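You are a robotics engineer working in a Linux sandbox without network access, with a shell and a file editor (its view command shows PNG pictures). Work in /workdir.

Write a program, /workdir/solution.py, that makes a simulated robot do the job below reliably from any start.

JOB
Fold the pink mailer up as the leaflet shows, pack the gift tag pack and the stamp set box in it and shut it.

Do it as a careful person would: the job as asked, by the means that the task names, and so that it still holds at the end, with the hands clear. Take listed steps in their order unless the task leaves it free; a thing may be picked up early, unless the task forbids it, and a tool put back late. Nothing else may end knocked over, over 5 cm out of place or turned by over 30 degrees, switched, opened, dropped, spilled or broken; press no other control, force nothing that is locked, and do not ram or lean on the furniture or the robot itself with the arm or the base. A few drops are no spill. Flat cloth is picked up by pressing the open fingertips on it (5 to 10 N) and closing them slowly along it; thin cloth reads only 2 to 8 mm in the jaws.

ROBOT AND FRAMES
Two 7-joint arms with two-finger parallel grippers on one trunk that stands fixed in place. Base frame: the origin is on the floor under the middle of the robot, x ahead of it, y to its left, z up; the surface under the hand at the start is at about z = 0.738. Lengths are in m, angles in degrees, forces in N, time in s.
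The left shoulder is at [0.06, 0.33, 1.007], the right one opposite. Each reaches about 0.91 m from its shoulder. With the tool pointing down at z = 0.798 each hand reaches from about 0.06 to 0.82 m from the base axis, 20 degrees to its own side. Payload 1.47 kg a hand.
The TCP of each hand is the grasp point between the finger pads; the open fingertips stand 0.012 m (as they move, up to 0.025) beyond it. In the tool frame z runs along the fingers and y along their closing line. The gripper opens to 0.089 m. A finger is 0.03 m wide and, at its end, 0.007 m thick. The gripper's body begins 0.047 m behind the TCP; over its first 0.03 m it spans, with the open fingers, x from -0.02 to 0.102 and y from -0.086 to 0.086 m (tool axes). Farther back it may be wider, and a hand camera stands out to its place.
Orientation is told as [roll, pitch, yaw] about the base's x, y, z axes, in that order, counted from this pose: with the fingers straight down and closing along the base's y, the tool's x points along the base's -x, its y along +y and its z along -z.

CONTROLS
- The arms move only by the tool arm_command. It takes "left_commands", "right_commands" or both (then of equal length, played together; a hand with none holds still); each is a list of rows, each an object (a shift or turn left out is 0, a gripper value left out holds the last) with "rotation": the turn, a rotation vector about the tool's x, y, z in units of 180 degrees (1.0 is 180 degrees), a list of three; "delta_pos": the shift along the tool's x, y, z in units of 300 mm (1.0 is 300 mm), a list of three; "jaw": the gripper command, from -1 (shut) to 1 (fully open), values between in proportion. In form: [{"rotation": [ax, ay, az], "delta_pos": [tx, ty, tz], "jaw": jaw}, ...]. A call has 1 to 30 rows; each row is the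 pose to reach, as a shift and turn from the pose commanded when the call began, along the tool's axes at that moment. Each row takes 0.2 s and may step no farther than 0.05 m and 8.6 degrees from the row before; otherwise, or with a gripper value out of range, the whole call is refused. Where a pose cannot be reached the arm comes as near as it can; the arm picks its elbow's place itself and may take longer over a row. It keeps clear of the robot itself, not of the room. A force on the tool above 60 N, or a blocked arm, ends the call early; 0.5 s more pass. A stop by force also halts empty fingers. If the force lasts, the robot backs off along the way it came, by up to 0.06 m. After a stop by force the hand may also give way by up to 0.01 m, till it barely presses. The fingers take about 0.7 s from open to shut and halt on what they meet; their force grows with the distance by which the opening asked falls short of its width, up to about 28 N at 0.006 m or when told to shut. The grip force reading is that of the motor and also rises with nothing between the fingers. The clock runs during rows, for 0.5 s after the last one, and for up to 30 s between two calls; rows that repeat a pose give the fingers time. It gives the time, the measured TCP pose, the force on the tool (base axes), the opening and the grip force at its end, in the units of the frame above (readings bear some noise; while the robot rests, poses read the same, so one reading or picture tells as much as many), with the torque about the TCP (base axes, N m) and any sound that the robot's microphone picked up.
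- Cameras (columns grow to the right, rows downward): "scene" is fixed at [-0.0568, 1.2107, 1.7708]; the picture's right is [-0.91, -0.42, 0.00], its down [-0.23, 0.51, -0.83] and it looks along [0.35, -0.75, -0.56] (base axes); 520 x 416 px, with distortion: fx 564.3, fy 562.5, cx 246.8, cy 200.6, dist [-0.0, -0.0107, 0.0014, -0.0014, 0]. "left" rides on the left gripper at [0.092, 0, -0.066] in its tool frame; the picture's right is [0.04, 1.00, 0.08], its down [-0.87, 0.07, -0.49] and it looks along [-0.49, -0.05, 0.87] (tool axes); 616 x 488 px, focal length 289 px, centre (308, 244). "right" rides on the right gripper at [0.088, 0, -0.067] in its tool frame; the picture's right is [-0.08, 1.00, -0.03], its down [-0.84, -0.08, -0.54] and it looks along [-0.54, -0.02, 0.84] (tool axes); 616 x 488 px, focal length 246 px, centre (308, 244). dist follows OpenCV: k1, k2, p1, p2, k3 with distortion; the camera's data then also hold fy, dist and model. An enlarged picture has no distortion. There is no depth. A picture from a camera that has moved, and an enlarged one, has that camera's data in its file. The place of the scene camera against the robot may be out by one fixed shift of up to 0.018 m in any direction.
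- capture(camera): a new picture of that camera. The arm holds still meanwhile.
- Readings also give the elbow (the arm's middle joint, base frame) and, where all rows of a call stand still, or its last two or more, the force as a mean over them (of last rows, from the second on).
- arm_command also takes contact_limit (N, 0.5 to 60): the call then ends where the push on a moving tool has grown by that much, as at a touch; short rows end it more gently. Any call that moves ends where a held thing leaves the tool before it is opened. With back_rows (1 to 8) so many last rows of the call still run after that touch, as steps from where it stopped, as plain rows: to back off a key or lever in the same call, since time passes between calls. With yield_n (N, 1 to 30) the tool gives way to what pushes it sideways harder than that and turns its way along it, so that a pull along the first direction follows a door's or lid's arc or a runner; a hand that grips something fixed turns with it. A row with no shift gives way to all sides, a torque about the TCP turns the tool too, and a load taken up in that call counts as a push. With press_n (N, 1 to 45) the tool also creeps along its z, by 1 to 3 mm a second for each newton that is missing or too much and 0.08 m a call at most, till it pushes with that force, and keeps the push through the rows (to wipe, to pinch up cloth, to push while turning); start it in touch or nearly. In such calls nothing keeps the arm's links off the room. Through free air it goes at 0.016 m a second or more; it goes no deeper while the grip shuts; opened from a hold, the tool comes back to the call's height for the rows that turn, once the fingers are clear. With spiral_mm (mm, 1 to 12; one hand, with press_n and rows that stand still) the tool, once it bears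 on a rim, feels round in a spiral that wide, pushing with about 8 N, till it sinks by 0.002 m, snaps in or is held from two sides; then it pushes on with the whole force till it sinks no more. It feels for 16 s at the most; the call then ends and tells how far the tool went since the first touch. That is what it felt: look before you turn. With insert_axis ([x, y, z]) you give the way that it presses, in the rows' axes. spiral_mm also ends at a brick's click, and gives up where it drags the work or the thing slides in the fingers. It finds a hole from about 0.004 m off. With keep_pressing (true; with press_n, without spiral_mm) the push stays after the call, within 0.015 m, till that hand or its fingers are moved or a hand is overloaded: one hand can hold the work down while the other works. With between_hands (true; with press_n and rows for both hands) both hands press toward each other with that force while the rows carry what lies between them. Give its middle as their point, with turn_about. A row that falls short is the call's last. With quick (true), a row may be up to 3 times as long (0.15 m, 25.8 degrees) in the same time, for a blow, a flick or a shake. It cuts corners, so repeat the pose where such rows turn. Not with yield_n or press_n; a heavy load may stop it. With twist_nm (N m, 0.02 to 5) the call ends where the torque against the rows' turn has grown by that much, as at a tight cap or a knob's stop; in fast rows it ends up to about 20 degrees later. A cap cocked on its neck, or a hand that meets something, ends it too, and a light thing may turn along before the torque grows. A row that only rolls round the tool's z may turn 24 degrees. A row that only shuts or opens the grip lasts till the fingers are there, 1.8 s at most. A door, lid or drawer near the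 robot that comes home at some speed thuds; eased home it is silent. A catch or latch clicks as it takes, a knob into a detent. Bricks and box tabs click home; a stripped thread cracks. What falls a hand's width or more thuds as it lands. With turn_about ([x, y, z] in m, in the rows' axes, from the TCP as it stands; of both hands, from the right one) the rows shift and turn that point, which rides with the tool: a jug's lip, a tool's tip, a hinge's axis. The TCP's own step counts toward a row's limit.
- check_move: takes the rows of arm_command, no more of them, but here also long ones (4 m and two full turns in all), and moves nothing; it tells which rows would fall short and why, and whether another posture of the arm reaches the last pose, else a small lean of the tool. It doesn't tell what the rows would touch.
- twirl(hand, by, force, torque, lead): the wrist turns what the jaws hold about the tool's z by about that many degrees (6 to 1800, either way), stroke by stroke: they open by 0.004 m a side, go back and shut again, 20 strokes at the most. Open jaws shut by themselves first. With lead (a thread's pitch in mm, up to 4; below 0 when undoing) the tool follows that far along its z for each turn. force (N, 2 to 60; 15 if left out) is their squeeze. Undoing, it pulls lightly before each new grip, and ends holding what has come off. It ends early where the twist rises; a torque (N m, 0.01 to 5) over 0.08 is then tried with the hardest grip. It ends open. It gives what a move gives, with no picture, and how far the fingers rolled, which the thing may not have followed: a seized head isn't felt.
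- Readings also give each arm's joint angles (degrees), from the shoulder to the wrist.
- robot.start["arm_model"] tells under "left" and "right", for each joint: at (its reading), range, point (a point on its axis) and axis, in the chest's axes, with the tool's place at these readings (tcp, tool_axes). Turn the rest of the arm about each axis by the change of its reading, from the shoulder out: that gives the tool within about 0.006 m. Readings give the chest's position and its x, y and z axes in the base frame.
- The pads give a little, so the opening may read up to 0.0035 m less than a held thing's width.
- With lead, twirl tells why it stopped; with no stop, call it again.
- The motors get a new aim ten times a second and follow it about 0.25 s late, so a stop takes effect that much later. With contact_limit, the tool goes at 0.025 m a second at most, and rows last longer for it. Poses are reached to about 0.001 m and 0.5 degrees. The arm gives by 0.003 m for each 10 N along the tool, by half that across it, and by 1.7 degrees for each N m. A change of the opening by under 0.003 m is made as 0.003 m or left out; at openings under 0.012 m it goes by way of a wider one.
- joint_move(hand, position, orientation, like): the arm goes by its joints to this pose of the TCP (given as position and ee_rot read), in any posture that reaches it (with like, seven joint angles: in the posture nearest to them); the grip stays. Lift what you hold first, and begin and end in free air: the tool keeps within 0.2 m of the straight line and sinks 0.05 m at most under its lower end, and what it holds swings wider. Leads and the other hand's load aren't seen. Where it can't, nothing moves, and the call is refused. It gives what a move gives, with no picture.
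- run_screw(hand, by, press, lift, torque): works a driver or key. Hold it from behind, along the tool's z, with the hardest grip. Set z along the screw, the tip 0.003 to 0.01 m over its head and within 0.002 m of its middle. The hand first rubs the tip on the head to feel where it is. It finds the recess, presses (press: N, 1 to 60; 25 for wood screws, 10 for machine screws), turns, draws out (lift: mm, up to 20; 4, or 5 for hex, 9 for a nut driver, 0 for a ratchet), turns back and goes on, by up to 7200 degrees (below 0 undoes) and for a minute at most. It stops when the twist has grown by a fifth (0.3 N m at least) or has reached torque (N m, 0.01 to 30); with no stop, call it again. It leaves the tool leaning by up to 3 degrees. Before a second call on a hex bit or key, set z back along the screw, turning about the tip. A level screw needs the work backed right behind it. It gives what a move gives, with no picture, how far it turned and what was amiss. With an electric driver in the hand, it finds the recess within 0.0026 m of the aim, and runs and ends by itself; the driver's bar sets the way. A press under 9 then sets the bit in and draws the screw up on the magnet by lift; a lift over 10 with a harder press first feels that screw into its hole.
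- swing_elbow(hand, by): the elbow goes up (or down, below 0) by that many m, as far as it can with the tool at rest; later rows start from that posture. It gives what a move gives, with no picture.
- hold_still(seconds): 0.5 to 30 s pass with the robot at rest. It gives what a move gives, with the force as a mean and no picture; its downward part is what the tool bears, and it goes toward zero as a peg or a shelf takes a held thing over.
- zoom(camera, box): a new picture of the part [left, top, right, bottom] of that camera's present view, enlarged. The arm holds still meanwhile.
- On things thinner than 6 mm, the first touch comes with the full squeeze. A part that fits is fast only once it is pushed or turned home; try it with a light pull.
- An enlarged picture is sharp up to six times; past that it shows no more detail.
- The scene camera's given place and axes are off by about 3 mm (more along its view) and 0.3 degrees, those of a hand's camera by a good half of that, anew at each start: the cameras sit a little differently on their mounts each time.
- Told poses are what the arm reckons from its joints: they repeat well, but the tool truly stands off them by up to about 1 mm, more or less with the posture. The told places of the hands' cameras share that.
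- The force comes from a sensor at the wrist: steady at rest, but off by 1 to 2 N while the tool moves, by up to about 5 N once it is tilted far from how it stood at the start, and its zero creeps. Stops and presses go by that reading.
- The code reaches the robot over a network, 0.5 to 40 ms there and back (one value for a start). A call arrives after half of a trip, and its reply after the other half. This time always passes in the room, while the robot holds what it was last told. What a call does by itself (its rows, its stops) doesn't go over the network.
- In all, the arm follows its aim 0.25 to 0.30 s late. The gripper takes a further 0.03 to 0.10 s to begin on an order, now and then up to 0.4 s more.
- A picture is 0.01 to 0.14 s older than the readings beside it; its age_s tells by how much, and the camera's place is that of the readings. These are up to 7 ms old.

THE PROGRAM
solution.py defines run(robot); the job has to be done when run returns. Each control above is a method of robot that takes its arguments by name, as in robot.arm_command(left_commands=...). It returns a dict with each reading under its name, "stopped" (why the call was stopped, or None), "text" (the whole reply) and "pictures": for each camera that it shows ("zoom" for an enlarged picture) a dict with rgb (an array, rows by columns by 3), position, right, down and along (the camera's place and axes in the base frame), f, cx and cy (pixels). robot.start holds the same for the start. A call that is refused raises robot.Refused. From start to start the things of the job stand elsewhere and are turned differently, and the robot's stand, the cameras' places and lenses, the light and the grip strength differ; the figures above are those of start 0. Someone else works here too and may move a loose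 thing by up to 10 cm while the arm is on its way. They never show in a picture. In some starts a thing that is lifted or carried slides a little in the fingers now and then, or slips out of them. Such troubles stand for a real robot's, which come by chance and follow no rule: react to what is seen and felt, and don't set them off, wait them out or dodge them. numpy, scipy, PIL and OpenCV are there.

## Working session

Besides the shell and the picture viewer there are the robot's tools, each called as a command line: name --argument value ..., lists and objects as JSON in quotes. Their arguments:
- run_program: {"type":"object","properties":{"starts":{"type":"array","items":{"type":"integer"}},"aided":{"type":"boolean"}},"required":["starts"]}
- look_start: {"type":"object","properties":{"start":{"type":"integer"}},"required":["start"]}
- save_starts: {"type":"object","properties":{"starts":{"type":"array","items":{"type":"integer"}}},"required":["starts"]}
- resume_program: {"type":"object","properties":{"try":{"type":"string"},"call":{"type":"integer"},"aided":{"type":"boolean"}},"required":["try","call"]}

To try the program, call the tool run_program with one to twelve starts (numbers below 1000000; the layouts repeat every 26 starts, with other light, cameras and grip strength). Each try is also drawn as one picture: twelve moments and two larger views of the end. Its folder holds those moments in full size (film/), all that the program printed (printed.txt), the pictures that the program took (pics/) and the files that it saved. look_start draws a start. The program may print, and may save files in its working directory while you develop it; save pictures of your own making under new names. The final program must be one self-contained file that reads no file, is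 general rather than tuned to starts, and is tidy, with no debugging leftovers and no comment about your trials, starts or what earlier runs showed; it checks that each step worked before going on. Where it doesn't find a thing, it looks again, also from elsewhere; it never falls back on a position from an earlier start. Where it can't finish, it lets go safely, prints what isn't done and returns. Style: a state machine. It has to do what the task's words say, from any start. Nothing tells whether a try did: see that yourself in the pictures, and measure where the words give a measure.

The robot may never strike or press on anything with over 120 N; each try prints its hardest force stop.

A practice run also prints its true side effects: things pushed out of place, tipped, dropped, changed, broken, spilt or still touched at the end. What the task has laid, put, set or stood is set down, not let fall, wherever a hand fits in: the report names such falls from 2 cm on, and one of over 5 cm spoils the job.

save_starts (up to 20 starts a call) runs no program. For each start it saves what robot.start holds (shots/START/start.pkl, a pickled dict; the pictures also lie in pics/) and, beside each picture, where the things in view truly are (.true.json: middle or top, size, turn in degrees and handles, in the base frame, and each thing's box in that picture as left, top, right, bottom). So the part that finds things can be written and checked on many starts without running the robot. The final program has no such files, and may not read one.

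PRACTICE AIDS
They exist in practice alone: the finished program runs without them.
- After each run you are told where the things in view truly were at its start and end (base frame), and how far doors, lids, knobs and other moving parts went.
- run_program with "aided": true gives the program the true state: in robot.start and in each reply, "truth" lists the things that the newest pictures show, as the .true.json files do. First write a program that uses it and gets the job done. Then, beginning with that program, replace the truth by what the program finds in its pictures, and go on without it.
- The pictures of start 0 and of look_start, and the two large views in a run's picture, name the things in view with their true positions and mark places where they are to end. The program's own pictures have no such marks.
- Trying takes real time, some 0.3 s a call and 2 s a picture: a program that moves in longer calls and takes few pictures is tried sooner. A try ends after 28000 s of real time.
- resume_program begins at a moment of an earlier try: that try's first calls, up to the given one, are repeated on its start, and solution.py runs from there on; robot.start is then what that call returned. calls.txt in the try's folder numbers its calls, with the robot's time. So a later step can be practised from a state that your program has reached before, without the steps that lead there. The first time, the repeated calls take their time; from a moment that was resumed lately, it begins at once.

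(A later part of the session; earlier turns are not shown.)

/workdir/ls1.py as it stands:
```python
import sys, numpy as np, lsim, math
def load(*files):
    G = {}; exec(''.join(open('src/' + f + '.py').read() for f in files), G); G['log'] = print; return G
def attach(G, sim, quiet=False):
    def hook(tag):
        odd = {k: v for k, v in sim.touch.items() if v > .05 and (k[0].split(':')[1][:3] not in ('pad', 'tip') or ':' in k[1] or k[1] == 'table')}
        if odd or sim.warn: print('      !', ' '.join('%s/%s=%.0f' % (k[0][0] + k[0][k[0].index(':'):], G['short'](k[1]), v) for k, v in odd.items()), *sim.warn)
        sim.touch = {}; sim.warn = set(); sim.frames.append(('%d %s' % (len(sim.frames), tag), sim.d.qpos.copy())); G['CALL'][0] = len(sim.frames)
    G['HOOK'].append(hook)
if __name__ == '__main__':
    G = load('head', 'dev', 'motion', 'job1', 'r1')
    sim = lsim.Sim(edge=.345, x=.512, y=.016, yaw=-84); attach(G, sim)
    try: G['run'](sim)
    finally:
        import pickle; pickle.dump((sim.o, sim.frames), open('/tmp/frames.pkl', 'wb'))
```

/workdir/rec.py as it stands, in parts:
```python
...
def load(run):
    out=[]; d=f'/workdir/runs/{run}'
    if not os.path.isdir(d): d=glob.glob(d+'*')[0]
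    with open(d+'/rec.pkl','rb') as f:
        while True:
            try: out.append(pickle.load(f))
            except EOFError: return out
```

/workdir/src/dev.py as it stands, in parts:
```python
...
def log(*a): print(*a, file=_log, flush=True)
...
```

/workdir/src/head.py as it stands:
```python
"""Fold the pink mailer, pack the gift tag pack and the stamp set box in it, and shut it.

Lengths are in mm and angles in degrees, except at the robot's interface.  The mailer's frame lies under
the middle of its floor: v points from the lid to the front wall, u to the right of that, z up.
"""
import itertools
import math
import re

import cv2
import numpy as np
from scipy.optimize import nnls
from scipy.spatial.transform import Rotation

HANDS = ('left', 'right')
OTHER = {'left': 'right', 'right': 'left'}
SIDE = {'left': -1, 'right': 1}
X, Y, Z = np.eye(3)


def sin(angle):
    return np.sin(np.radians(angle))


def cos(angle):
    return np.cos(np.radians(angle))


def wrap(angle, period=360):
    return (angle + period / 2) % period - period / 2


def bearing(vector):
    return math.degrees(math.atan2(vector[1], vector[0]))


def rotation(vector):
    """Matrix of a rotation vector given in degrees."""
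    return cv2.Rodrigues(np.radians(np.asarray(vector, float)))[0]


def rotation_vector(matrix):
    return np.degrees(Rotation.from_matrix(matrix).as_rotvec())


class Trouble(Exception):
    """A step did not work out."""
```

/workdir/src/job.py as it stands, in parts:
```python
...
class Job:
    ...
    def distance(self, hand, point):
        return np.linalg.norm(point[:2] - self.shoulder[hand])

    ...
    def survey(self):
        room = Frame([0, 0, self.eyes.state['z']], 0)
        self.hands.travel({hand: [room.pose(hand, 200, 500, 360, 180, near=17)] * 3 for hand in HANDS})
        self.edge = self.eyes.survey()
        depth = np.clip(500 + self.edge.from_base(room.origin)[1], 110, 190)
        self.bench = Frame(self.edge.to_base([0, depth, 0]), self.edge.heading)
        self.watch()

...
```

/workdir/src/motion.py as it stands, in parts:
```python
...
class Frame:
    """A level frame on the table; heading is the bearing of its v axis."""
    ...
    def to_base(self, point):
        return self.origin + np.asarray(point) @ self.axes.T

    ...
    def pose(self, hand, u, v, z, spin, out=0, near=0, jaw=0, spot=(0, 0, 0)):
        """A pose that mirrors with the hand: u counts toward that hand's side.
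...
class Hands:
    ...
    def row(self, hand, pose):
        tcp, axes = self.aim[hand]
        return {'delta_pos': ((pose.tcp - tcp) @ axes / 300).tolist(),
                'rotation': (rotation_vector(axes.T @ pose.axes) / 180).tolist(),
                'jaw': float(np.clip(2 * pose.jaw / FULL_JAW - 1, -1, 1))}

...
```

```bash
cd /workdir && cat src/vision.py src/fake.py src/r4.py src/r5.py src/shim.py mk.sh lg.sh
```

```text
# ---------------------------------------------------------------- seeing

def grid(*ranges):
    return np.stack(np.meshgrid(*ranges, indexing='ij'), -1)


def gripper_blocks(jaw):
    """Blocks round the fingers, links, body, wrist and camera of a hand, each as points in the tool's frame."""
    half = jaw / 2
    blocks = [((-18, 18), (half - 2, half + 16), (-25, 27)), ((-18, 18), (2 - half, -half - 16), (-25, 27)),
              ((-18, 18), (-62 - half / 2, 62 + half / 2), (-60, -15)), ((-38, 38), (-54, 54), (-150, -45)),
              ((-60, 60), (-60, 60), (-330, -150)), ((25, 115), (-25, 25), (-125, -60))]
    return [grid(*[np.linspace(*span, 5) for span in block]).reshape(-1, 3) for block in blocks]


def tint(rgb, weights):
    return rgb @ np.float32(weights) / rgb.mean(-1)


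class Camera:
    """What has been learnt about a hand's camera: its colour cast and the error of its told place."""

    def __init__(self, hand):
        self.hand, self.neutral, self.error = hand, None, np.zeros(6)


class View:
    """One picture of a hand's camera."""

    def __init__(self, picture, camera, hands):
        self.camera, self.focal, self.centre = camera, picture['f'], np.array([picture['cx'], picture['cy']]) - 0.5
        self.told = np.array(picture['position']) * 1000, np.array([picture[axis] for axis in ('right', 'down', 'along')])
        self.correct(camera.error)
        hidden = np.zeros(picture['rgb'].shape[:2], np.uint8)
        for hand in HANDS:
            tcp, axes = hands.measured(hand)
            for block in gripper_blocks(hands.opening(hand))[:4 if hand == camera.hand else None]:
                block = tcp + block @ axes.T
                block = block[(block - self.origin) @ self.axes[2] > 5]
                if len(block):
                    cv2.fillConvexPoly(hidden, cv2.convexHull(self.project(block).astype(np.int32)), 1)
        self.free = hidden == 0
        self.rgb = picture['rgb'].astype(np.float32) + 8
        if camera.neutral is None:
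            upper = cv2.blur(self.rgb, (5, 5))[:len(hidden) // 2].reshape(-1, 3)
            magenta = tint(upper, MAGENTA)
            camera.neutral = np.median(upper[magenta < np.percentile(magenta, 20) + 0.06], 0)
        self.rgb /= camera.neutral
        magenta = tint(self.rgb, MAGENTA) * (cv2.blur(self.rgb[..., 0], (3, 3)) > 0.3)
        coloured = magenta[self.free & (magenta > 0.11)]
        level = np.median(coloured) if len(coloured) > 500 else 0.2
        self.pink = np.clip((magenta / level - 0.5) / 0.6 + 0.5, 0, 1).astype(np.float32)

    def correct(self, error):
        origin, axes = self.told
        self.origin, self.axes = origin + error[:3] @ axes, rotation(error[3:]) @ axes

    def project(self, points):
        local = (points - self.origin) @ self.axes.T
        return self.centre + self.focal * local[..., :2] / np.maximum(local[..., 2:], 5)

    def meet(self, pixels, height):
        """Where the rays of these pixels meet a level plane."""
        rays = np.c_[(pixels - self.centre) / self.focal, np.ones(len(pixels))] @ self.axes
        return self.origin + rays * (height - self.origin[2]) / np.minimum(rays[:, 2:], -0.05)

    def sample(self, image, points):
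        """The image's values at a grid of points; NaN where they are out of sight."""
        image = image.astype(np.float32)
        image[~self.free] = np.nan
        return cv2.remap(image, self.project(points).astype(np.float32), None, cv2.INTER_LINEAR,
                         borderValue=(np.nan,) * 3)


MAGENTA = (0.5, -1, 0.5)


def frame_of(state):
    return Frame([state['x'], state['y'], state['z']], state['heading'])


def drawn(view, shape, scale):
    """How pink the view, shrunk by scale, would be with the mailer in this shape.  Cut edges are not pink."""
    rows, columns = (round(size * scale) for size in view.free.shape)
    canvas = np.zeros((2 * rows, 2 * columns), np.uint8)
    for name in sorted(shape, key=lambda name: -np.linalg.norm(shape[name][0].mean(0) - view.origin)):
        outline, normal = shape[name]
        toward = normal * np.sign(normal @ (view.origin - outline[0])) * BOARD / 2
        pixels = view.project(np.array([outline + toward, outline - toward]))
        face, back = np.round(((pixels + 0.5) * 2 * scale - 0.5) * 16).astype(np.int32)
        for i, cut in enumerate(CUT[name]):
            edge = np.array([face[i - 1], face[i], back[i], back[i - 1]])
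            cv2.fillConvexPoly(canvas, edge, 0 if cut else 255, shift=4)
        cv2.fillPoly(canvas, [face], 255, shift=4)
    return shrunk(canvas, 0.5) / 255


def shrunk(image, scale):
    size = [round(size * scale) for size in image.shape[::-1]]
    return cv2.GaussianBlur(cv2.resize(image, size, interpolation=cv2.INTER_AREA).astype(np.float32), (5, 5), 1)


def fit(views, state, spreads, scales=(0.125, 0.25, 0.5, 1)):
    """Adjusts the values named in spreads, each trusted to about that much, till the mailer covers what is pink.

    A name (camera, index) stands for a part of that camera's error.
    """
    names, spread = list(spreads), np.array(list(spreads.values()), float)
    first = np.array([name[0].error[name[1]] if isinstance(name, tuple) else state[name] for name in names], float)

    def pictures(values, scale):
        trial = {**state, **dict(zip(names, values))}
        shape = folded(frame_of(trial), trial)
        for view in views:
            view.correct(np.array([trial.get((view.camera, i), error) for i, error in enumerate(view.camera.error)]))
        return np.concatenate([drawn(view, shape, scale).ravel() for view in views])

    values = first.copy()
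    for scale in scales:
        seen = np.concatenate([shrunk(view.pink, scale).ravel() for view in views])
        free = np.concatenate([shrunk(np.float32(view.free), scale).ravel() > 0.97 for view in views])
        steps = np.diag(np.minimum(spread, 0.7 / scale))
        for _ in range(6):
            now = pictures(values, scale)
            band = np.flatnonzero(free & (now > 0.03) & (now < 0.97))
            slopes = np.array([(pictures(values + step, scale)[band] - pictures(values - step, scale)[band])
                               / (2 * step.max()) for step in steps])
            misfit = seen[band] - now[band]
            weighted = slopes / (1 + (misfit * scale / 0.3) ** 2) * 2
            change = np.linalg.solve(weighted @ slopes.T + np.diag(spread ** -2),
                                     weighted @ misfit + (first - values) / spread ** 2)
            values += change
            if np.all(np.abs(change) < 0.4 * steps.max(0)):
                break
    pictures(values, scales[0])
    return {**state, **dict(zip(names, values))}


def find_blank(views, table):
    """Searches the whole table for the flat blank.  Returns its rough state."""
    cell = 5
    xs, ys = np.arange(50, 1050, cell), np.arange(-700, 700, cell)
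    votes = np.array([view.sample(view.pink, grid(xs, ys, [table + BOARD])[:, :, 0]) - 0.5 for view in views])
    evidence = np.float32(np.nansum(votes, 0) / np.maximum(np.isfinite(votes).sum(0), 1))
    reach, found = SWEEP // cell + 5, []
    for heading in range(-180, 180, 4):
        frame = Frame(Frame([0, 0, 0], heading).to_base(-HUB), heading)
        template = np.zeros((2 * reach + 1,) * 2, np.float32)
        for outline, _ in folded(frame, {}).values():
            cv2.fillPoly(template, [np.round(outline[:, 1::-1] / cell + reach).astype(np.int32)], 1)
        template = 2 * template - cv2.dilate(template, np.ones((7, 7)))
        _, score, _, (column, row) = cv2.minMaxLoc(cv2.matchTemplate(evidence, template, cv2.TM_CCORR))
        found.append((score, xs[row + reach] + frame.origin[0], ys[column + reach] + frame.origin[1], heading))
    _, x, y, heading = max(found)
    return {'x': x, 'y': y, 'z': table, 'heading': heading}


def find_edge(views, hub):
    """The table's near edge, as a frame that lies on it opposite the hub and heads into the table, or None."""
    depths, found = np.arange(-380, -90, 2.0), []
    for heading in np.arange(-30, 30.1, 0.5):
        points = Frame(hub, heading).to_base(grid(np.arange(-350, 351, 7.0), depths, [0])[:, :, 0])
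        steps = []
        for view in views:
            colour = view.sample(view.rgb, points)
            colour[~(view.sample(view.pink, points) < 0.5) | (colour[..., 1] < 0.45)] = np.nan
            steps.append(np.abs(colour[:, 4:] - colour[:, :-4]).sum(-1))
        steps = np.concatenate(steps)
        seen = np.isfinite(steps).sum(0) > 40
        strength = np.nanpercentile(steps[:, seen], 30, axis=0)
        found += [(value, depth, heading) for value, depth in zip(strength - np.median(strength), depths[2:-2][seen])]
    edge, found = None, [line for line in found if line[0] > 0.06]
    while found:
        strength, depth, heading = max(found)
        edge = Frame(Frame(hub, heading).to_base([0, depth, 0]), heading)
        found = [line for line in found if line[0] > 0.3 * strength and line[1] > depth + 14]
    return edge


class Item:
    def __init__(s, frame, width, length): s.frame, s.width, s.length = frame, width, length
class Eyes:
    def __init__(s, robot, hands):
        s.robot, s.hands, s.state, s.items = robot, hands, {'z': 742.}, {}; s.cams = {h: Camera(h) for h in HANDS}; s.local = hasattr(type(robot), 'tick')
    def look(s, hands, panels=()):
        T = {}; V = []
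        for h in hands:
            r = s.robot.capture(camera=h); T.update(truth(r))
            if not s.local: V.append(View(r['pictures'][h], s.cams[h], s.hands))
        if 'pink mailer' not in T: T.update(truth(s.robot.capture(camera='scene'))); log('(scene)')
        if 'pink mailer' in T:
            m = T['pink mailer']; s.state.update(x=m['centre'][0] * 1000, y=m['centre'][1] * 1000, heading=wrap(m['yaw'] - 90))
            if not s.items: s.state['z'] = m['centre'][2] * 1000 - 1.7
        s.state.update({k: v['now'] for k, v in T.items() if 'now' in v})
        for n in ITEMS:
            if n in T:
                t = T[n]; size = np.array(t['size']) * 1000
                s.items[n] = Item(Frame([t['centre'][0] * 1000, t['centre'][1] * 1000, s.state['z']], wrap(t['yaw'] + (90 if size[1] > size[0] else 0), 180)), *sorted(size[:2]))
        if panels: log('  #%d look' % CALL[0], *['%s=%.0f' % (short(k), v) for k, v in s.state.items() if abs(v) > 2])
        return V
    def survey(s):
        V = s.look(HANDS); hub = frame_of(s.state).to_base(HUB)
        if s.local:
            e = Frame([0, 0, s.state['z']], s.robot.o['turn']); e = Frame(e.to_base([e.from_base(hub)[0], s.robot.o['edge'] * 1000, 0]), e.heading)
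        else: e = find_edge(V, hub)
        log('edge', e.origin, e.heading); return e
    def expect(s, f): s.state.update(x=f.origin[0], y=f.origin[1], heading=wrap(f.heading))
    def touched(s, z): log('touched %.1f vs %.1f' % (z, s.state['z']))
    def look_at_item(s, n, h): s.look([h]); return s.items[n]
def run(robot):
    J = Job(robot); J.survey()
    for _ in range(7):
        if J.lined_up(): break
        J.line_up()
    J.fold_front_wall(); J.turn_round(); J.fold_back_wall()
    a = min(HANDS, key=lambda h: J.distance(h, J.frame.origin)); b = OTHER[a]
    J.fold_ears(b); J.fold_ears(a); J.roll_side_wall(a); J.roll_side_wall(b)
    J.hold(a)
    for n in ITEMS: J.pack(n)
    J.fold_tuck(a); J.fold_wing(a); J.fold_wing(b); J.shut()
def run(robot):
    J = Job(robot); J.survey()
    for _ in range(8):
        if J.lined_up(): break
        J.line_up()

# ---- development only: record replies, replay them up to a resumed call
import pickle as _pk, os as _os, time as _time
class _Shim:
    def __init__(self, robot, old, upto):
        self._r = robot; self.Refused = robot.Refused; self._old = []; self._n = 0
        self._f = open('rec.pkl', 'wb')
        if old:
            with open(f'/workdir/runs/{old}/rec.pkl', 'rb') as f:
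                self._old = [_pk.load(f) for _ in range(upto + 1)]
        self.start = self._old.pop(0)[1] if old else robot.start
        self._put('start', self.start)
    def _put(self, name, r): _pk.dump((name, r), self._f); self._f.flush()
    def __getattr__(self, name):
        def call(**kw):
            self._n += 1; CALL[0] = self._n
            if self._old:
                n, r = self._old.pop(0)
                assert n == name, f'replay differs at call {self._n}: {n} vs {name}'
                if not self._old: log('=== RESUMED')
            else:
                try: r = getattr(self._r, name)(**kw)
                except self.Refused as e: r = str(e)
            self._put(name, r)
            if isinstance(r, str): raise self.Refused(r)
            if 'truth' in r: TRUTH[0] = r
            return r
        return call
_run = run
def run(robot):
    t0 = _time.time()
    try: _run(_Shim(robot, *RESUME))
    except Exception as e:
        import traceback; log('EXC', repr(e), [f'{f.name}:{f.lineno}' for f in traceback.extract_tb(e.__traceback__)])
    finally: log('real time %.0f' % (_time.time() - t0))
#!/bin/bash
# mk.sh "files" [try call]
cd /workdir; cat $1 src/shim.py > solution.py
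if [ -n "$2" ]; then echo "RESUME = ('$2', $3)" >> solution.py; else echo "RESUME = (None, 0)" >> solution.py; fi
python3 -c "import ast;ast.parse(open('solution.py').read())"
#!/bin/bash
cd /workdir; d=$(ls -d runs/* | tail -1); echo $d $(date +%H:%M); if grep -q RESUMED $d/log.txt; then sed -n '/RESUMED/,$p' $d/log.txt; else cat $d/log.txt; fi | grep -v "changed by as much as was asked"
```

```bash
cd /workdir && for s in 6 10 1; do echo == $s; cat runs/034_start$s/log.txt; tail -5 runs/034_start$s/printed.txt; done; ls runs/034_start1; cat ls3.py; ls
```

```text
== 6
edge [266.9 158.  737.3] 16.0
#11 14s slid 0/0 [array([  71.5, -213.5]), array([-133.8,   54.7])] L:F(1 3 4)e(0 0 0) R:F(3 0 3)e(0 0 0) M(411 165 739) -119 t0
touched 738.0 vs 737.3
   off [-2.2 -0.5  0. ] -1.0
EXC Trouble('stopped in row 10 (left hand): the force on the tool passed its limit at 60 N (the readings are from after the stop); the commanded pose is now the measured one') ['run:929', 'run:891', 'line_up:651', 'slide:634', 'move:233']
real time 24
== 10
edge [428.7 113.  740.3] 9.0
#11 13s slid 0/0 [array([ -71.5, -213.5]), array([133.8,  54.7])] L:F(-1 1 4)e(0 0 0) R:F(-2 2 5)e(0 0 0) M(668 126 742) -19 t0
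touched 741.5 vs 740.3
   off [-15.   24.5   0. ] 4.0
#20 23s slid 0/0 [array([ -71.5, -213.5]), array([133.8,  54.7])] L:F(-1 3 5)e(0 0 0) R:F(-1 2 4)e(0 0 0) M(661 124 742) -17 t0
touched 741.6 vs 740.3
   off [-5.9 19.4  0. ] 2.0
#29 34s slid -62/-154 [array([ -71.5, -213.5]), array([133.8,  54.7])] L:F(1 -2 4)e(0 0 0) R:F(0 1 3)e(0 0 0) M(678 106 742) -32 t0
touched 740.3 vs 740.3
   off [-61.8  -0.2   0. ] 46.599999999999994
#38 44s slid 0/0 [array([ -71.5, -213.5]), array([133.8,  54.7])] L:F(-1 2 5)e(0 0 0) R:F(-0 3 4)e(0 0 0) M(638 114 742) -32 t0
touched 740.3 vs 740.3
   off [29.7 28.8  0. ] 22.0
#47 53s slid 0/0 [array([-133.8,  -54.7]), array([133.8,  54.7])] L:F(1 1 2)e(0 0 0) R:F(2 1 5)e(0 0 0) M(706 90 743) -37 t2 bw=-4 fw=2 lid=2
touched 743.2 vs 740.3
   off [29.9 70.8  0. ] -27.0
#56 62s slid 0/0 [array([ -71.5, -213.5]), array([133.8,  54.7])] L:F(-1 2 5)e(0 0 0) R:F(-0 3 5)e(0 0 0) M(636 109 758) -37 t9 bw=-11 lid=-5 row=-6 tf=2
touched 740.3 vs 740.3
   off [1.1 2.1 0. ] 0.0
#65 73s slid -54/-134 [array([-133.8,  -54.7]), array([ 65, 113])] L:F(-0 -1 3)e(0 0 0) R:F(-1 4 7)e(0 0 0) M(590 91 757) -90 t9
touched 739.8 vs 740.3
   off [8.7 1.8 0. ] -0.4000000000000057
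EXC Trouble('the left hand fell short of its place') ['run:929', 'run:892', 'fold_front_wall:683', 'travel:242', 'move:224']
real time 91
== 1
edge [321.8 -50.4 738.3] -12.5
#11 14s slid 0/0 [array([ -71.5, -213.5]), array([ 65, 113])] L:F(4 2 5)e(0 0 0) R:F(2 -1 3)e(0 0 0) M(482 -132 741) -99 t0
touched 739.4 vs 738.3
   off [-1.9 -1.5  0. ] 1.0
#20 25s slid -94/-94 [array([  94.5, -119. ]), array([-133.8,   54.7])] L:F(-1 1 3)e(0 0 0) R:F(2 -2 4)e(0 0 0) M(450 -76 741) 170 t0
touched 739.1 vs 738.3
   off [ 2.6 -5.3  0. ] 2.5
#29 34s slid -2/-2 [array([133.8, -54.7]), array([-133.8,  -54.7])] L:F(-0 3 4)e(0 0 0) R:F(0 2 5)e(0 0 0) M(400 -67 741) 167 t0
touched 739.3 vs 738.3
   off [0.1 2.4 0. ] 0.5
#36 44s press R:F(3 -5 27)e(0 0 0) M(397 -67 740) 168 t0
EXC Trouble('the left hand fell short of its place') ['run:929', 'run:892', 'fold_front_wall:686', 'go:558', 'move:224']
real time 52
calls.txt
film
film.png
log.txt
pics
printed.txt
rec.pkl
solution.py
from ls1 import *
import pickle, json, glob
EDGE = {6: (.300, 14.5), 10: (.441, 9), 1: (.322, -12), 7: (.338, 0), 5: (.39, -10), 11: (.37, -14)}
def make(s, **kw):
    T = {t['name']: t for f in glob.glob(f'shots/{s}/pics/*.true.json') for t in json.load(open(f))['things']}; m = T['pink mailer']
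    sim = lsim.Sim(edge=EDGE[s][0], turn=EDGE[s][1], x=m['centre'][0], y=m['centre'][1], yaw=m['yaw'], items=[(n, *T[n]['centre'][:2], T[n]['yaw'], T[n]['size'], c) for n, c in (('gift tag pack', '1 .6 .2'), ('stamp set box', '.1 .6 .6'))], **kw)
    sim.start['arm_model'] = lsim.MODEL; return sim
if __name__ == '__main__':
    G = load('head', 'dev', 'motion', 'model', 'vision', 'fake', 'job', __import__('os').environ.get('R', 'r4'))
    sim = make(int(sys.argv[1]), **eval('dict(%s)' % ''.join(sys.argv[2:]))); attach(G, sim)
    try: G['run'](sim)
    finally: pickle.dump((sim.o, sim.frames), open('/tmp/frames.pkl', 'wb'))
lg.sh
log.txt
ls1.py
ls2.py
ls3.py
lsim.py
mk.sh
mont.py
old
ortho.py
outline.py
pics
rec.py
replay.py
runs
series.py
shots
show.py
solution.py
src
start0
vt.py
```

View /workdir/runs/034_start10/film.png

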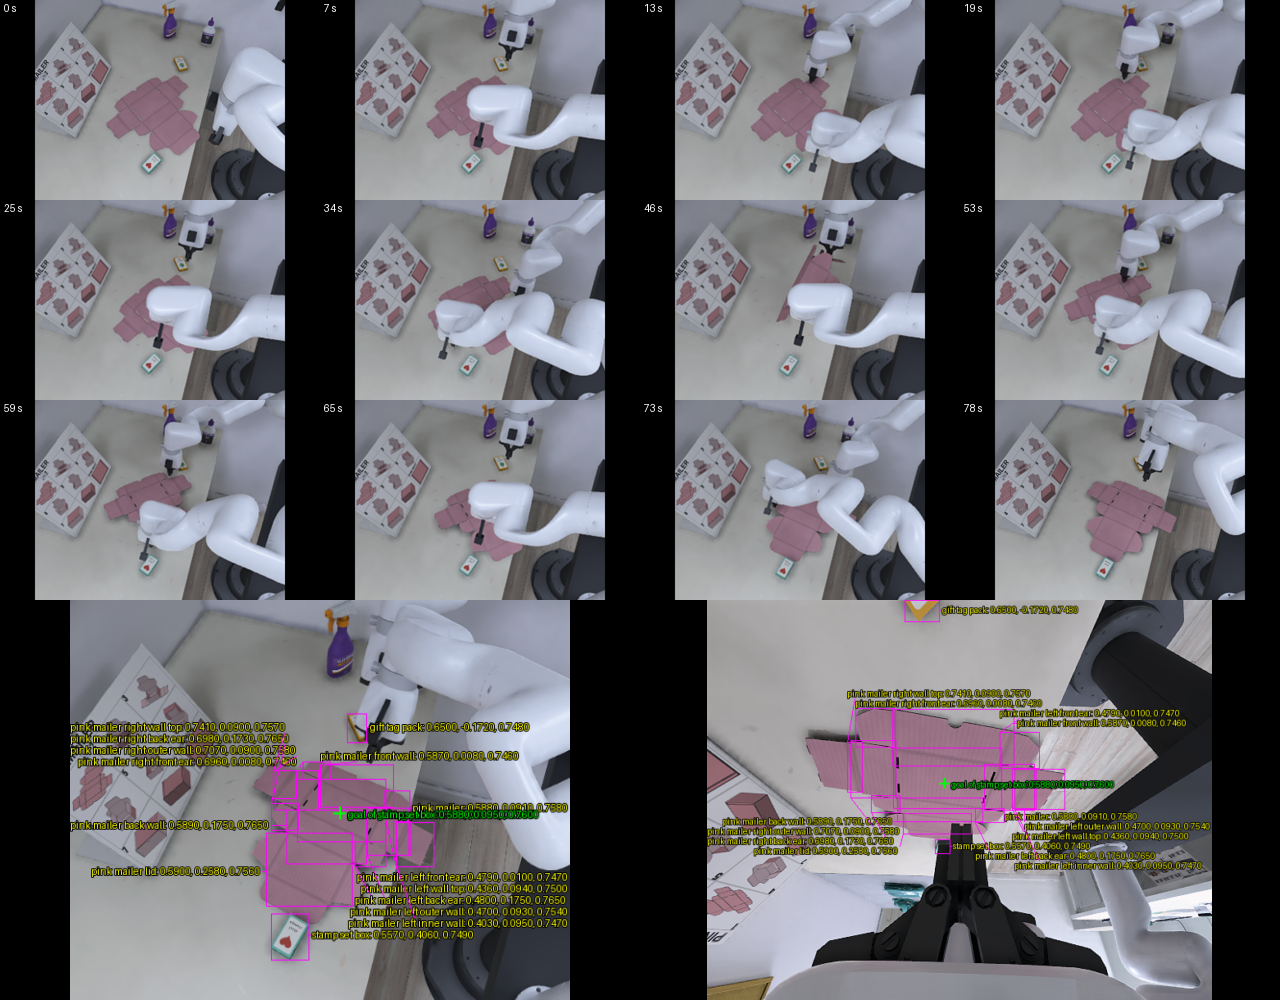

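```bash
cd /workdir && cat runs/034_start6/calls.txt | cut -c1-200; cat rec.py; python3 -c "
from rec import load
R = load('034_start6')
for i in (11, len(R)-2, len(R)-1): print(i, R[i][0], R[i][1]['text'][:1500])
R = load('034_start1')
print(R[-1][1]['text'][:2500])
"
```

```text
1 2.8 s arm_command
2 2.9 s capture
3 3.0 s capture
4 6.8 s arm_command
5 6.8 s capture
6 6.9 s capture
7 8.4 s arm_command
8 8.4 s capture
9 8.5 s capture
10 10.1 s arm_command
11 13.9 s arm_command
12 15.1 s arm_command
13 16.7 s arm_command
14 16.7 s capture
15 16.8 s capture
16 18.4 s arm_command
17 18.4 s capture
18 18.5 s capture
19 20.7 s arm_command
20 23.2 s arm_command
import pickle,glob,os
def load(run):
    out=[]; d=f'/workdir/runs/{run}'
    if not os.path.isdir(d): d=glob.glob(d+'*')[0]
    with open(d+'/rec.pkl','rb') as f:
        while True:
            try: out.append(pickle.load(f))
            except EOFError: return out
11 arm_command time_s: 13.9
left_position: [0.4394, 0.4064, 0.762]
left_ee_rot: [0.3, -0.1, -73.8]
left_wrist_force: [2.2, 2.2, 4.1]
left_moment: [0.1, -0.01, -0.01]
left_grip_width: 0.0
left_finger_force: 22.9
left_joint angles: [-36.4, 9.9, 23.6, 146.5, -9.5, 24.4, 101.8]
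left_elbow: [0.1512, 0.3709, 1.287]
right_position: [0.5083, 0.0313, 0.7621]
right_ee_rot: [0.0, 0.0, 106.0]
right_wrist_force: [3.0, -1.2, 3.4]
right_moment: [-0.03, 0.03, 0.01]
right_grip_width: 0.0
right_finger_force: 23.1
right_joint angles: [32.4, 36.2, 7.2, 102.5, -6.4, 41.7, 117.0]
right_elbow: [0.2381, -0.2091, 1.2131]
left joints allow a turn about the tool's z of: [310.0, -80.0]
right joints allow a turn about the tool's z of: [90.0, -320.0]
chest position: [-0.0, 0.0, 1.0071]
chest axes: [[1.0, 0.0, 0.0], [0.0, 1.0, 0.0], [0.0, 0.0, 1.0]]
19 arm_command time_s: 20.7
left_position: [0.3118, 0.3084, 0.7678]
left_ee_rot: [0.3, -0.1, -74.3]
left_wrist_force: [0.0, -0.2, 0.1]
left_moment: [0.04, 0.0, 0.0]
left_grip_width: 0.0
left_finger_force: 23.0
left_joint angles: [-30.5, -18.4, 45.1, 171.5, 32.1, 24.8, 89.3]
left_elbow: [0.03, 0.2691, 1.2969]
right_position: [0.5111, 0.02, 0.7679]
right_ee_rot: [0.0, 0.0, 106.1]
right_wrist_force: [-0.1, -0.1, -0.3]
right_moment: [0.01, -0.01, -0.01]
right_grip_width: 0.0
right_finger_force: 22.9
right_joint angles: [30.4, 34.8, 8.2, 103.7, -7.0, 42.0, 116.4]
right_elbow: [0.2372, -0.2171, 1.218]
left joints allow a turn about the tool's z of: [330.0, -30.0]
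right joints allow a turn about the tool's z of: [100.0, -320.0]
chest position: [-0.0, 0.0, 1.0071]
chest axes: [[1.0, 0.0, 0.0], [0.0, 1.0, 0.0], [0.0, 0.0, 1.0]]
20 arm_command time_s: 23.2
left_position: [0.3235, 0.3086, 0.7639]
left_ee_rot: [0.3, -0.1, -73.9]
left_wrist_force: [-1.0, 1.0, 7.3]
left_moment: [-0.08, -0.06, 0.0]
left_grip_width: 0.0
left_finger_force: 22.8
left_joint angles: [-34.2, -14.4, 47.0, 169.6, 28.2, 22.4, 91.6]
left_elbow: [0.0501, 0.277, 1.2999]
right_position: [0.4947, 0.0235, 0.7619]
right_ee_rot: [-0.2, 0.1, 106.0]
right_wrist_force: [-2.3, -1.5, 3.3]
right_moment: [0.09, 0.08, 0.04]
right_grip_width: 0.0
right_finger_force: 22.3
right_joint angles: [31.9, 33.8, 7.9, 106.7, -7.0, 39.8, 117.8]
right_elbow: [0.2311, -0.2149, 1.2221]
left joints allow a turn about the tool's z of: [290.0, -60.0]
right joints allow a turn about the tool's z of: [100.0, -330.0]
chest position: [-0.0001, -0.0001, 1.0071]
chest axes: [[1.0, -0.0001, 0.0001], [0.0001, 1.0, 0.0], [-0.0001, 0.0, 1.0]]
stops so far: 1, the hardest at 60 N
stopped in row 10 (left hand): the force on the tool passed its limit at 60 N (the readings are from after the stop); the commanded pose is now the measured one
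time_s: 46.4
left_position: [0.2665, -0.0139, 0.7351]
left_ee_rot: [-0.1, 49.7, 168.0]
left_wrist_force: [0.7, -0.4, -0.6]
left_moment: [0.02, -0.01, 0.01]
left_grip_width: 0.0
left_finger_force: 22.6
left_joint angles: [-28.5, -59.9, 123.3, 156.3, 14.8, -10.7, 83.8]
left_elbow: [-0.1539, 0.164, 1.129]
left hand out of reach, approached as far as the arm can: row 7 (row 7: the arm would meet the robot's body; short by 0.004 m and 0.0 degrees)
right_position: [0.4255, -0.0936, 0.7634]
right_ee_rot: [0.5, -13.3, 168.0]
right_wrist_force: [-4.7, -2.3, 25.7]
right_still pressing with: 24
right_moment: [-0.52, -0.03, 0.03]
right_grip_width: 0.0677
right_finger_force: 9.5
right_joint angles: [62.1, 24.8, -33.2, 124.9, 29.6, 48.7, 19.5]
right_elbow: [0.1621, -0.199, 1.2541]
left joints allow a turn about the tool's z of: [30.0, -10.0]
chest position: [-0.0003, 0.0002, 1.0069]
chest axes: [[1.0, 0.0, 0.0005], [0.0, 1.0, 0.0], [-0.0005, 0.0, 1.0]]
```

```bash
cd /workdir && cat src/x.py; for r in runs/031* runs/032* runs/033*; do echo == $r; cut -c1-170 $r/log.txt | head -30; done; sed -n 1,60p lsim.py | cut -c1-260
```

```text
def run(robot):
    J = Job(robot); H = J.hands; J.eyes.look(HANDS); z0 = J.eyes.state['z']
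    for tag, N, how in (('flat', 25, {}), ('flat', 4, {}), ('corner', 10, dict(near=20, spot=(-15, 0, 0))), ('open30', 10, dict(jaw=30)), ('open60', 10, dict(jaw=60)), ('open30c', 10, dict(jaw=30, near=20, spot=(-15, 0, 0))), ('out', 10, dict(out=20)), ('c45', 10, dict(near=45, spot=(-15, 0, 0)))):
        J.eyes.look(['left']); c = J.frame.to_base([0, -70, 0]); way = -1 if c[0] > 590 else 1
        P = lambda d, z: {h: [Frame(c + X * d * way, 0).pose(h, 80, 0, z, 180, **how)] for h in HANDS}
        H.travel(P(0, 30)); H.move(P(0, 5)); rep = lambda p, n: {h: v * n for h, v in p.items()}
        try:
            H.move(rep(P(0, 5), 6), press_n=N, keep_pressing=True); st(J, f'{tag} {N} down z{H.lowest("left") - z0:.1f} {H.lowest("right") - z0:.1f}')
            for k in range(2):
                H.move({h: [H.pose[h].but(X * way * 15 - Z * GIVE * N)] for h in HANDS}, stride=5, press_n=N, keep_pressing=True); st(J, '   slid')
        except Trouble as e: log(e)
        H.lift(*HANDS)
== runs/031_start1
edge [ 206.9 -104.1  738.3] 0.0
#12 18s slid L:F(-2 2 9)e(0 0 0) R:F(3 -2 10)e(0 0 0) M(343 -124 741) -167 t0
touched 739.3 vs 738.3
#21 28s slid L:F(-1 -2 10)e(0 0 0) R:F(4 3 9)e(0 0 0) M(293 -107 740) -180 t0
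touched 739.2 vs 738.3
EXC Trouble('the left hand fell short of its place') ['run:869', 'run:832', 'fold_front_wall:627', 'travel:240', 'move:222']
real time 60
== runs/031_start10
edge [425.7 112.6 740.3] 9.0
EXC Trouble('stopped in row 24 (right hand): the force on the tool passed its limit at 60 N (the readings are from after the stop); the commanded pose is now the measured
real time 25
== runs/031_start6
edge [202.4 222.7 737.3] 0.5
#11 17s slid L:F(-4 0 9)e(0 0 0) R:F(3 -1 9)e(0 0 0) M(343 216 739) -175 t0
touched 737.9 vs 737.3
#20 26s slid L:F(-1 -3 12)e(0 0 0) R:F(2 4 10)e(0 0 0) M(292 224 739) -179 t0
touched 737.6 vs 737.3
EXC Trouble('the right hand fell short of its place') ['run:869', 'run:832', 'fold_front_wall:627', 'travel:240', 'move:222']
real time 52
== runs/032_start10
#6 7s flat 10 down z2.6 3.8 L:F(2 -4 10)e(0 0 0) R:F(2 -2 10)e(0 0 0) M(684 129 742) -23 t0
#7 8s    slid L:F(-2 5 9)e(0 0 0) R:F(-3 5 10)e(0 0 0) M(684 128 742) -23 t0
#8 10s    slid L:F(-2 6 11)e(0 0 0) R:F(-3 6 11)e(0 0 0) M(682 128 742) -23 t0
EXC Trouble('the right hand fell short of its place') ['run:870', 'run:838', 'move:222']
real time 13
== runs/033_start10
#6 6s flat 25 down z2.4 3.3 L:F(4 -11 24)e(0 0 0) R:F(12 -5 25)e(0 0 0) M(684 129 742) -23 t0
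#7 7s    slid L:F(-5 13 23)e(0 0 0) R:F(-6 12 24)e(0 0 0) M(683 129 742) -23 t0
#8 8s    slid L:F(-6 15 26)e(0 0 0) R:F(-7 14 27)e(0 0 0) M(677 129 742) -22 t0
#13 13s flat 4 down z2.9 3.8 L:F(0 -1 4)e(0 0 0) R:F(2 -1 5)e(0 0 0) M(675 129 742) -22 t0
#14 14s    slid L:F(-0 2 5)e(0 0 0) R:F(-2 2 4)e(0 0 0) M(674 129 742) -22 t0
#15 15s    slid L:F(-1 2 4)e(0 0 0) R:F(-1 3 5)e(0 0 0) M(674 129 742) -22 t0
#20 21s corner 10 down z2.2 3.5 L:F(2 -5 9)e(0 0 0) R:F(4 -3 9)e(0 0 0) M(674 129 742) -22 t0
#21 22s    slid L:F(-3 7 11)e(0 0 0) R:F(-3 6 12)e(0 0 0) M(674 129 742) -22 t0
#22 24s    slid L:F(-4 8 15)e(0 0 0) R:F(-3 6 14)e(0 0 0) M(673 129 742) -22 t0
#27 29s open30 10 down z3.1 4.1 L:F(1 -4 10)e(0 0 0) R:F(3 -1 10)e(0 0 0) M(672 129 742) -22 t0
#28 31s    slid L:F(-2 5 9)e(0 0 0) R:F(-1 5 9)e(0 0 0) M(666 128 742) -23 t0
#29 32s    slid L:F(-3 6 10)e(0 0 0) R:F(-2 5 11)e(0 0 0) M(656 128 742) -23 t0
#34 37s open60 10 down z-0.9 0.1 L:F(1 -3 9)e(0 0 0) R:F(2 -2 10)e(0 0 0) M(654 128 742) -23 t0
#36 39s    slid L:F(3 -8 15)e(0 0 0) R:F(3 -6 10)e(0 0 0) M(656 128 742) -23 t0
#38 41s    slid L:F(2 -7 14)e(0 0 0) R:F(5 -5 11)e(0 0 0) M(657 128 742) -23 t0
#43 46s open30c 10 down z2.6 3.9 L:F(1 -4 9)e(0 0 0) R:F(5 -3 9)e(0 0 -0) M(657 128 742) -23 t0
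#44 47s    slid L:F(-3 6 10)e(0 0 0) R:F(-2 5 12)e(0 0 0) M(654 129 742) -22 t0
#45 49s    slid L:F(-4 8 16)e(0 0 0) R:F(-2 7 14)e(0 0 0) M(646 129 742) -23 t0
#50 54s out 10 down z1.4 3.3 L:F(-1 -5 9)e(0 0 0) R:F(2 -1 9)e(0 0 0) M(644 129 742) -22 t0
#51 55s    slid L:F(3 -7 12)e(0 0 0) R:F(3 -5 10)e(0 0 0) M(644 129 742) -22 t0
#52 56s    slid L:F(3 -6 12)e(0 0 0) R:F(2 -5 10)e(0 0 0) M(644 129 742) -22 t0
#57 62s c45 10 down z1.8 3.7 L:F(2 -3 8)e(0 0 0) R:F(4 -3 9)e(0 0 0) M(644 129 742) -22 t0
#58 63s    slid L:F(2 -2 5)e(0 0 0) R:F(2 -3 7)e(0 0 0) M(644 129 742) -22 t0
#59 65s    slid L:F(2 -3 6)e(0 0 0) R:F(2 -3 8)e(0 0 0) M(644 129 742) -22 t0
real time 85
"""Rough local model of blank + two floating grippers, with the robot's call interface (truth only)."""
import math, pickle, numpy as np, mujoco, cv2
from scipy.spatial.transform import Rotation as Rot
from scipy.spatial import ConvexHull
DOWN = np.diag([-1., 1, -1]); TZ = 0.745
def panels():
    P = {}
    rect = lambda a, b, c, d: [(a, c), (b, c), (b, d), (a, d)]
    P['floor'] = (None, (0, 0), None, rect(-88.3, 88.3, -54, 54), 0)
    P['front wall'] = ('floor', (0, -54), (-1, 0, 0), rect(-84.9, 84.9, -114.4, -54), 170)
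    P['back wall'] = ('floor', (0, 54), (1, 0, 0), rect(-84.9, 84.9, 54, 114.8), 170)
    P['lid'] = ('back wall', (0, 114.8), (1, 0, 0), rect(-77, 77, 114.8, 219.4), 170)
    t = [(71.5, 219.4), (71.5, 252), (65, 267), (50, 273)]
    P['tuck flap'] = ('lid', (0, 219.4), (1, 0, 0), t + [(-a, b) for a, b in t], 85)
    for s, n in ((1, 'right'), (-1, 'left')):
        m = lambda pts, f=1: [(s * a, f * b) for a, b in pts]
        ax = (0, -s, 0)
        ear = [(84.9, 56.5), (129.5, 56.5), (133.8, 61), (133.8, 96.4), (109.4, 110.5), (84.9, 112)]
        P[n + ' front ear'] = ('front wall', (s * 84.9, -85), ax, m(ear, -1), 56)
        P[n + ' back ear'] = ('back wall', (s * 84.9, 85), ax, m(ear), 56)
        P[n + ' outer wall'] = ('floor', (s * 88.3, 0), ax, m(rect(88.3, 149.4, -54.7, 54.7)), 108)
        P[n + ' wall top'] = (n + ' outer wall', (s * 149.4, 0), ax, m(rect(149.4, 156.1, -51, 51)), 102)
        P[n + ' inner wall'] = (n + ' wall top', (s * 156.1, 0), ax, m([(156.1, -50.5), (213.5, -47.5), (213.5, 47.5), (156.1, 50.5)]), 101)
        P[n + ' lid wing'] = ('lid', (s * 77, 165), ax, m([(77, 116.6), (88, 118.6), (100, 126.6), (113, 140.7), (122, 152.8), (127.4, 162), (127.4, 194), (77, 211.6)]), 70)
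    return P
PAN = panels()
f3 = lambda a, k=1e-3: ' '.join('%.6f' % (x * k) for x in np.ravel(a))
def build(o):
    meshes = []
    def mesh(name, v): meshes.append(f'<mesh name="{name}" vertex="{f3(v)}"/>'); return name
    def body(n):
        par, piv, ax, poly, L = PAN[n]
        v = [(a - piv[0], b - piv[1], z) for a, b in poly for z in (-1.5, 1.5)]
        isbox = len(poly) == 4 and 'inner' not in n
        if isbox:
            lo, hi = np.min(v, 0), np.max(v, 0); g = f'type="box" pos="{f3((lo + hi) / 2)}" size="{f3((hi - lo) / 2)}"'
        else: g = f'type="mesh" mesh="{mesh(n, v)}"'
        g = f'<geom name="{n}" {g} density="170" rgba=".9 .55 .68 1"/>'
        kids = ''.join(body(k) for k in PAN if PAN[k][0] == n)
        if par is None: return f'<body name="{n}" pos="{o["x"]} {o["y"]} {TZ + 0.0015}" euler="0 0 {o["yaw"]}"><freejoint name="box"/>{g}{kids}</body>'
        pp = PAN[par][1]; hi = o.get('roll_lim', 100) if ('top' in n or 'inner' in n) else 178
        return f'<body name="{n}" pos="{f3((piv[0] - pp[0], piv[1] - pp[1], 0))}"><joint name="{n}" axis="{f3(ax, 1)}" range="-90 {hi}" armature="2e-5" damping="{L * 2e-5}" solreflimit="0.004 1" solimplimit=".99 .999 .001"/>{g}{kids}</body>'
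    def link(a, b, hx, ht):
        a, b = np.array(a, float), np.array(b, float); d = b - a; ang = math.degrees(math.atan2(-d[0], d[1]))
        return f'type="box" pos="{f3((0, *(a + b) / 2))}" size="{f3((hx, ht, np.linalg.norm(d) / 2 + ht * .6))}" euler="{ang} 0 0"'
    def hand(h, ct):
        c = f'contype="{ct}" conaffinity="{7 - ct}" friction="{o["muf"]}"'
        B = c + ' rgba=".25 .25 .25 1"'; Wt = c + ' rgba=".92 .92 .95 1"'
        bm = mesh(h + 'body', [(x * a, y * b, z) for a, b, z in ((25, 47, -47.5), (26, 50, -55), (37, 45, -150)) for x in (-1, 1) for y in (-1, 1)])
        s = f'<body name="{h}" gravcomp="1"><freejoint name="{h}"/><inertial pos="0 0 0" mass="2" diaginertia=".02 .02 .02"/>'
        s += f'<geom name="{h}:body" type="mesh" mesh="{bm}" {Wt}/><geom name="{h}:wrist" type="cylinder" pos="0 0 -.215" size=".04 .068" {Wt}/>'
        s += f'<geom name="{h}:plate" type="box" pos="-.0455 0 -.1025" size=".0115 .017 .0175" {B}/><geom name="{h}:camera" type="box" pos=".091 0 -.082" euler="0 -31 0" size=".014 .014 .013" {B}/>'
        s += f'<geom name="{h}:stalk" type="box" pos=".06 0 -.105" euler="0 -33 0" size=".03 .004 .004" {B}/>'
        for k, n in ((1, 'a'), (-1, 'b')):
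            J = f'axis="{-k} 0 0" armature="0.001" damping="0.02"'; I = '<inertial pos="0 0 .02" mass=".03" diaginertia="1e-5 1e-5 1e-5"/>'
            s += f'<body pos="0 {k * .02} -.0757" gravcomp="1">{I}<joint name="{h}{n}1" {J}/><geom name="{h}:link{n}" {link((0, 0), (-k * 9.5, 54.2), 14, 5.5)} {B}/>'
            s += f'<body pos="0 {-k * .0095} .0542" gravcomp="1">{I}<joint name="{h}{n}2" {J}/>'
            s += f'<geom name="{h}:pad{n}" type="box" pos="{f3((0, -k * 9.5, 25))}" size="{f3((15, 1, 19.5))}" contype="{ct}" conaffinity="{7 - ct}" friction="{o["mup"]}" rgba=".1 .1 .1 1"/>'
            s += f'<geom name="{h}:tip{n}" type="box" pos="{f3((0, -k * 7, 25.5))}" size="{f3((15.5, 2.8, 20))}" {B}/>'
            if o.get('hull'):
```

```bash
cd /workdir
python3 - <<'E'
import pickle, json, glob, numpy as np
np.set_printoptions(precision=3, suppress=True)
s = pickle.load(open('shots/1/start.pkl','rb'))
for k,v in s['arm_model']['left'].items(): print(k, np.array(v).tolist())
for i in range(13):
    T = {t['name']: t for f in glob.glob(f'shots/{i}/pics/*.true.json') for t in json.load(open(f))['things']}
    print(i, T['pink mailer']['size'], T['pink mailer lid']['size'], [(np.round(np.array(T[n]['centre'][:2])*1000).tolist(), T[n]['yaw']) for n in ('gift tag pack','stamp set box') if n in T])
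E
cat > src/x.py <<'E'
def run(robot):
    J = Job(robot); H = J.hands; J.survey(); z0 = J.eyes.state['z']
    for dist in (295, 330):
        for heading in (-16, 0, 16):
            for lat in (-150, -75, 0, 75, 150):
                e = Frame(Frame([0, 0, z0], heading).to_base([lat, dist, 0]), heading); s = '%d %3d %4d (%3.0f %4.0f) ' % (dist, heading, lat, *e.origin[:2])
                for hand in HANDS:
                    s += ' | %s d%3.0f ' % (hand[0], J.distance(hand, e.origin))
                    for near in (25, 35, 50):
                        tip = lambda v, z: e.pose(hand, 25, v, z, 180, near=near, spot=(15, 0, 0))
                        path = [e.pose(hand, 150, 200, 200, 270, out=20), e.pose(hand, 100, 80, 180, 225, out=10, near=near / 2), tip(-45, 150), tip(-45, 70), tip(-42, -12), tip(-20, -12), tip(-15, 30), tip(30, 50)]
                        r = robot.check_move(**{hand + '_commands': [H.row(hand, p) for p in path]})
                        s += '+' if 'every row is in reach' in r['text'] else 'B' if 'body' in r['text'] else 'L' if 'limit' in r['text'] or 'range' in r['text'] else 'O' if 'other' in r['text'] else '?'
                        if s[-1] != '+' and (heading, lat) == (0, 0): log(r['text'][:500])
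                log(s)
E
./mk.sh "src/head.py src/dev.py src/motion.py src/model.py src/vision.py src/fake.py src/job.py src/x.py"
```

```text
at [6.83, 14.02, 22.33, 96.48, -5.62, 70.58, -149.6]
range [[-175.0, 175.0], [-116.0, 118.0], [-175.0, 175.0], [-3.0, 181.0], [-175.0, 175.0], [-95.0, 178.0], [-175.0, 175.0]]
point [[0.06, 0.33, 0.0], [0.06, 0.33, 0.0], [0.1305, 0.3216, 0.2843], [0.1749, 0.2962, 0.2725], [0.4794, 0.1261, 0.2315], [0.4794, 0.1261, 0.2315], [0.545, 0.0877, 0.1345]]
axis [[0.0, 0.0, -1.0], [0.1189, 0.9929, 0.0], [-0.2406, 0.0288, -0.9702], [0.476, 0.8746, -0.0921], [-0.8134, 0.4776, 0.3321], [0.5064, 0.8623, 0.0004], [-0.0006, -0.0001, 1.0]]
slides [False, False, False, False, False, False, False]
tcp [0.5451, 0.0877, -0.0153]
tool_axes [[-1.0, 0.0004, -0.0006], [0.0004, 1.0, 0.0001], [0.0006, 0.0001, -1.0]]Traceback (most recent call last):
  File "<stdin>", line 7, in <module>
KeyError: 'size'
```

run_program --starts '[1]' --aided true

```text
start 1: the program ran to its end; ended at 13 s after 186 calls; force stops 0; side effects: none; picture: runs/035_start1/film.png
truly, at the start (base frame, m): pink mailer middle [0.556, -0.149, 0.74], turned -10.0 degrees; gift tag pack middle [0.514, 0.158, 0.748], turned -67.0 degrees; pink mailer inside top [0.557, -0.145, 0.742], turned -10.0 degrees; stamp set box middle [0.399, -0.398, 0.748], turned 104.0 degrees; pink mailer tuck flap middle [0.599, 0.094, 0.74], turned to -0.0 degrees (shut 90.0, open 0.0); pink mailer left lid wing middle [0.487, 0.034, 0.74], turned to 0.0 degrees (shut 90.0, open 0.0); pink mailer lid middle [0.585, 0.016, 0.74], turned to -0.0 degrees (shut 90.0, open 0.0); pink mailer left front ear middle [0.435, -0.212, 0.74], turned to -0.0 degrees (shut 90.0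, open 0.0); pink mailer back wall middle [0.571, -0.065, 0.74], turned to -0.0 degrees (shut 90.0, open 0.0); pink mailer left back ear middle [0.464, -0.048, 0.74], turned to 0.0 degrees (shut 90.0, open 0.0); pink mailer right lid wing middle [0.683, 0.0, 0.74], turned to 0.0 degrees (shut 90.0, open 0.0); pink mailer front wall middle [0.542, -0.232, 0.74], turned to 0.0 degrees (shut 90.0, open 0.0); glue bottle middle [0.512, -0.55, 0.826], turned -128.0 degrees; pink mailer left outer wall middle [0.439, -0.128, 0.74], turned to -0.0 degrees (shut 90.0, open 0.0); pink mailer right back ear middle [0.678, -0.085, 0.74], turned to 0.0 degrees (shut 90.0, open 0.0); pink mailer left wall top middle [0.406, -0.122, 0.74], turned to 0.0 degrees (shut 90.0, open 0.0)
truly, at the end (base frame, m): pink mailer middle [0.556, -0.149, 0.74], turned -10.0 degrees; gift tag pack middle [0.514, 0.158, 0.748], turned -67.0 degrees; pink mailer inside top [0.557, -0.145, 0.742], turned -10.0 degrees; stamp set box middle [0.399, -0.398, 0.748], turned 104.0 degrees; pink mailer left lid wing middle [0.487, 0.034, 0.74], turned to 0.0 degrees (shut 90.0, open 0.0); pink mailer lid middle [0.585, 0.016, 0.74], turned to -0.0 degrees (shut 90.0, open 0.0); pink mailer left front ear middle [0.435, -0.212, 0.74], turned to -0.0 degrees (shut 90.0, open 0.0); pink mailer back wall middle [0.571, -0.065, 0.74], turned to -0.0 degrees (shut 90.0, open 0.0); pink mailer left back ear middle [0.464, -0.048, 0.74], turned to 0.0 degrees (shut 90.0, open 0.0); pink mailer front wall middle [0.542, -0.232, 0.74], turned to 0.0 degrees (shut 90.0, open 0.0); pink mailer tuck flap middle [0.599, 0.094, 0.74], turned to -0.0 degrees (shut 90.0, open 0.0); pink mailer right lid wing middle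 [0.683, 0.0, 0.74], turned to 0.0 degrees (shut 90.0, open 0.0); pink mailer left outer wall middle [0.439, -0.128, 0.74], turned to -0.0 degrees (shut 90.0, open 0.0); pink mailer left wall top middle [0.406, -0.122, 0.74], turned to 0.0 degrees (shut 90.0, open 0.0); pink mailer right back ear middle [0.678, -0.085, 0.74], turned to 0.0 degrees (shut 90.0, open 0.0); pink mailer right front ear middle [0.649, -0.249, 0.74], turned to -0.0 degrees (shut 90.0, open 0.0)
truly, parts that move: pink mailer tuck flap turns from 90 (shut) to 0 (open) degrees: -0 at the start, -0 to -0 on the way, -0 at the end; pink mailer left lid wing turns from 90 (shut) to 0 (open) degrees: 0 at the start, 0 to 0 on the way, 0 at the end; pink mailer lid turns from 90 (shut) to 0 (open) degrees: -0 at the start, -0 to -0 on the way, -0 at the end; pink mailer left front ear turns from 90 (shut) to 0 (open) degrees: -0 at the start, -0 to -0 on the way, -0 at the end; pink mailer back wall turns from 90 (shut) to 0 (open) degrees: -0 at the start, -0 to -0 on the way, -0 at the end; pink mailer left back ear turns from 90 (shut) to 0 (open) degrees: 0 at the start, 0 to 0 on the way, 0 at the end; pink mailer right lid wing turns from 90 (shut) to 0 (open) degrees: 0 at the start, 0 to 0 on the way, 0 at the end; pink mailer front wall turns from 90 (shut) to 0 (open) degrees: 0 at the start, 0 to 0 on the way, 0 at the end
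```

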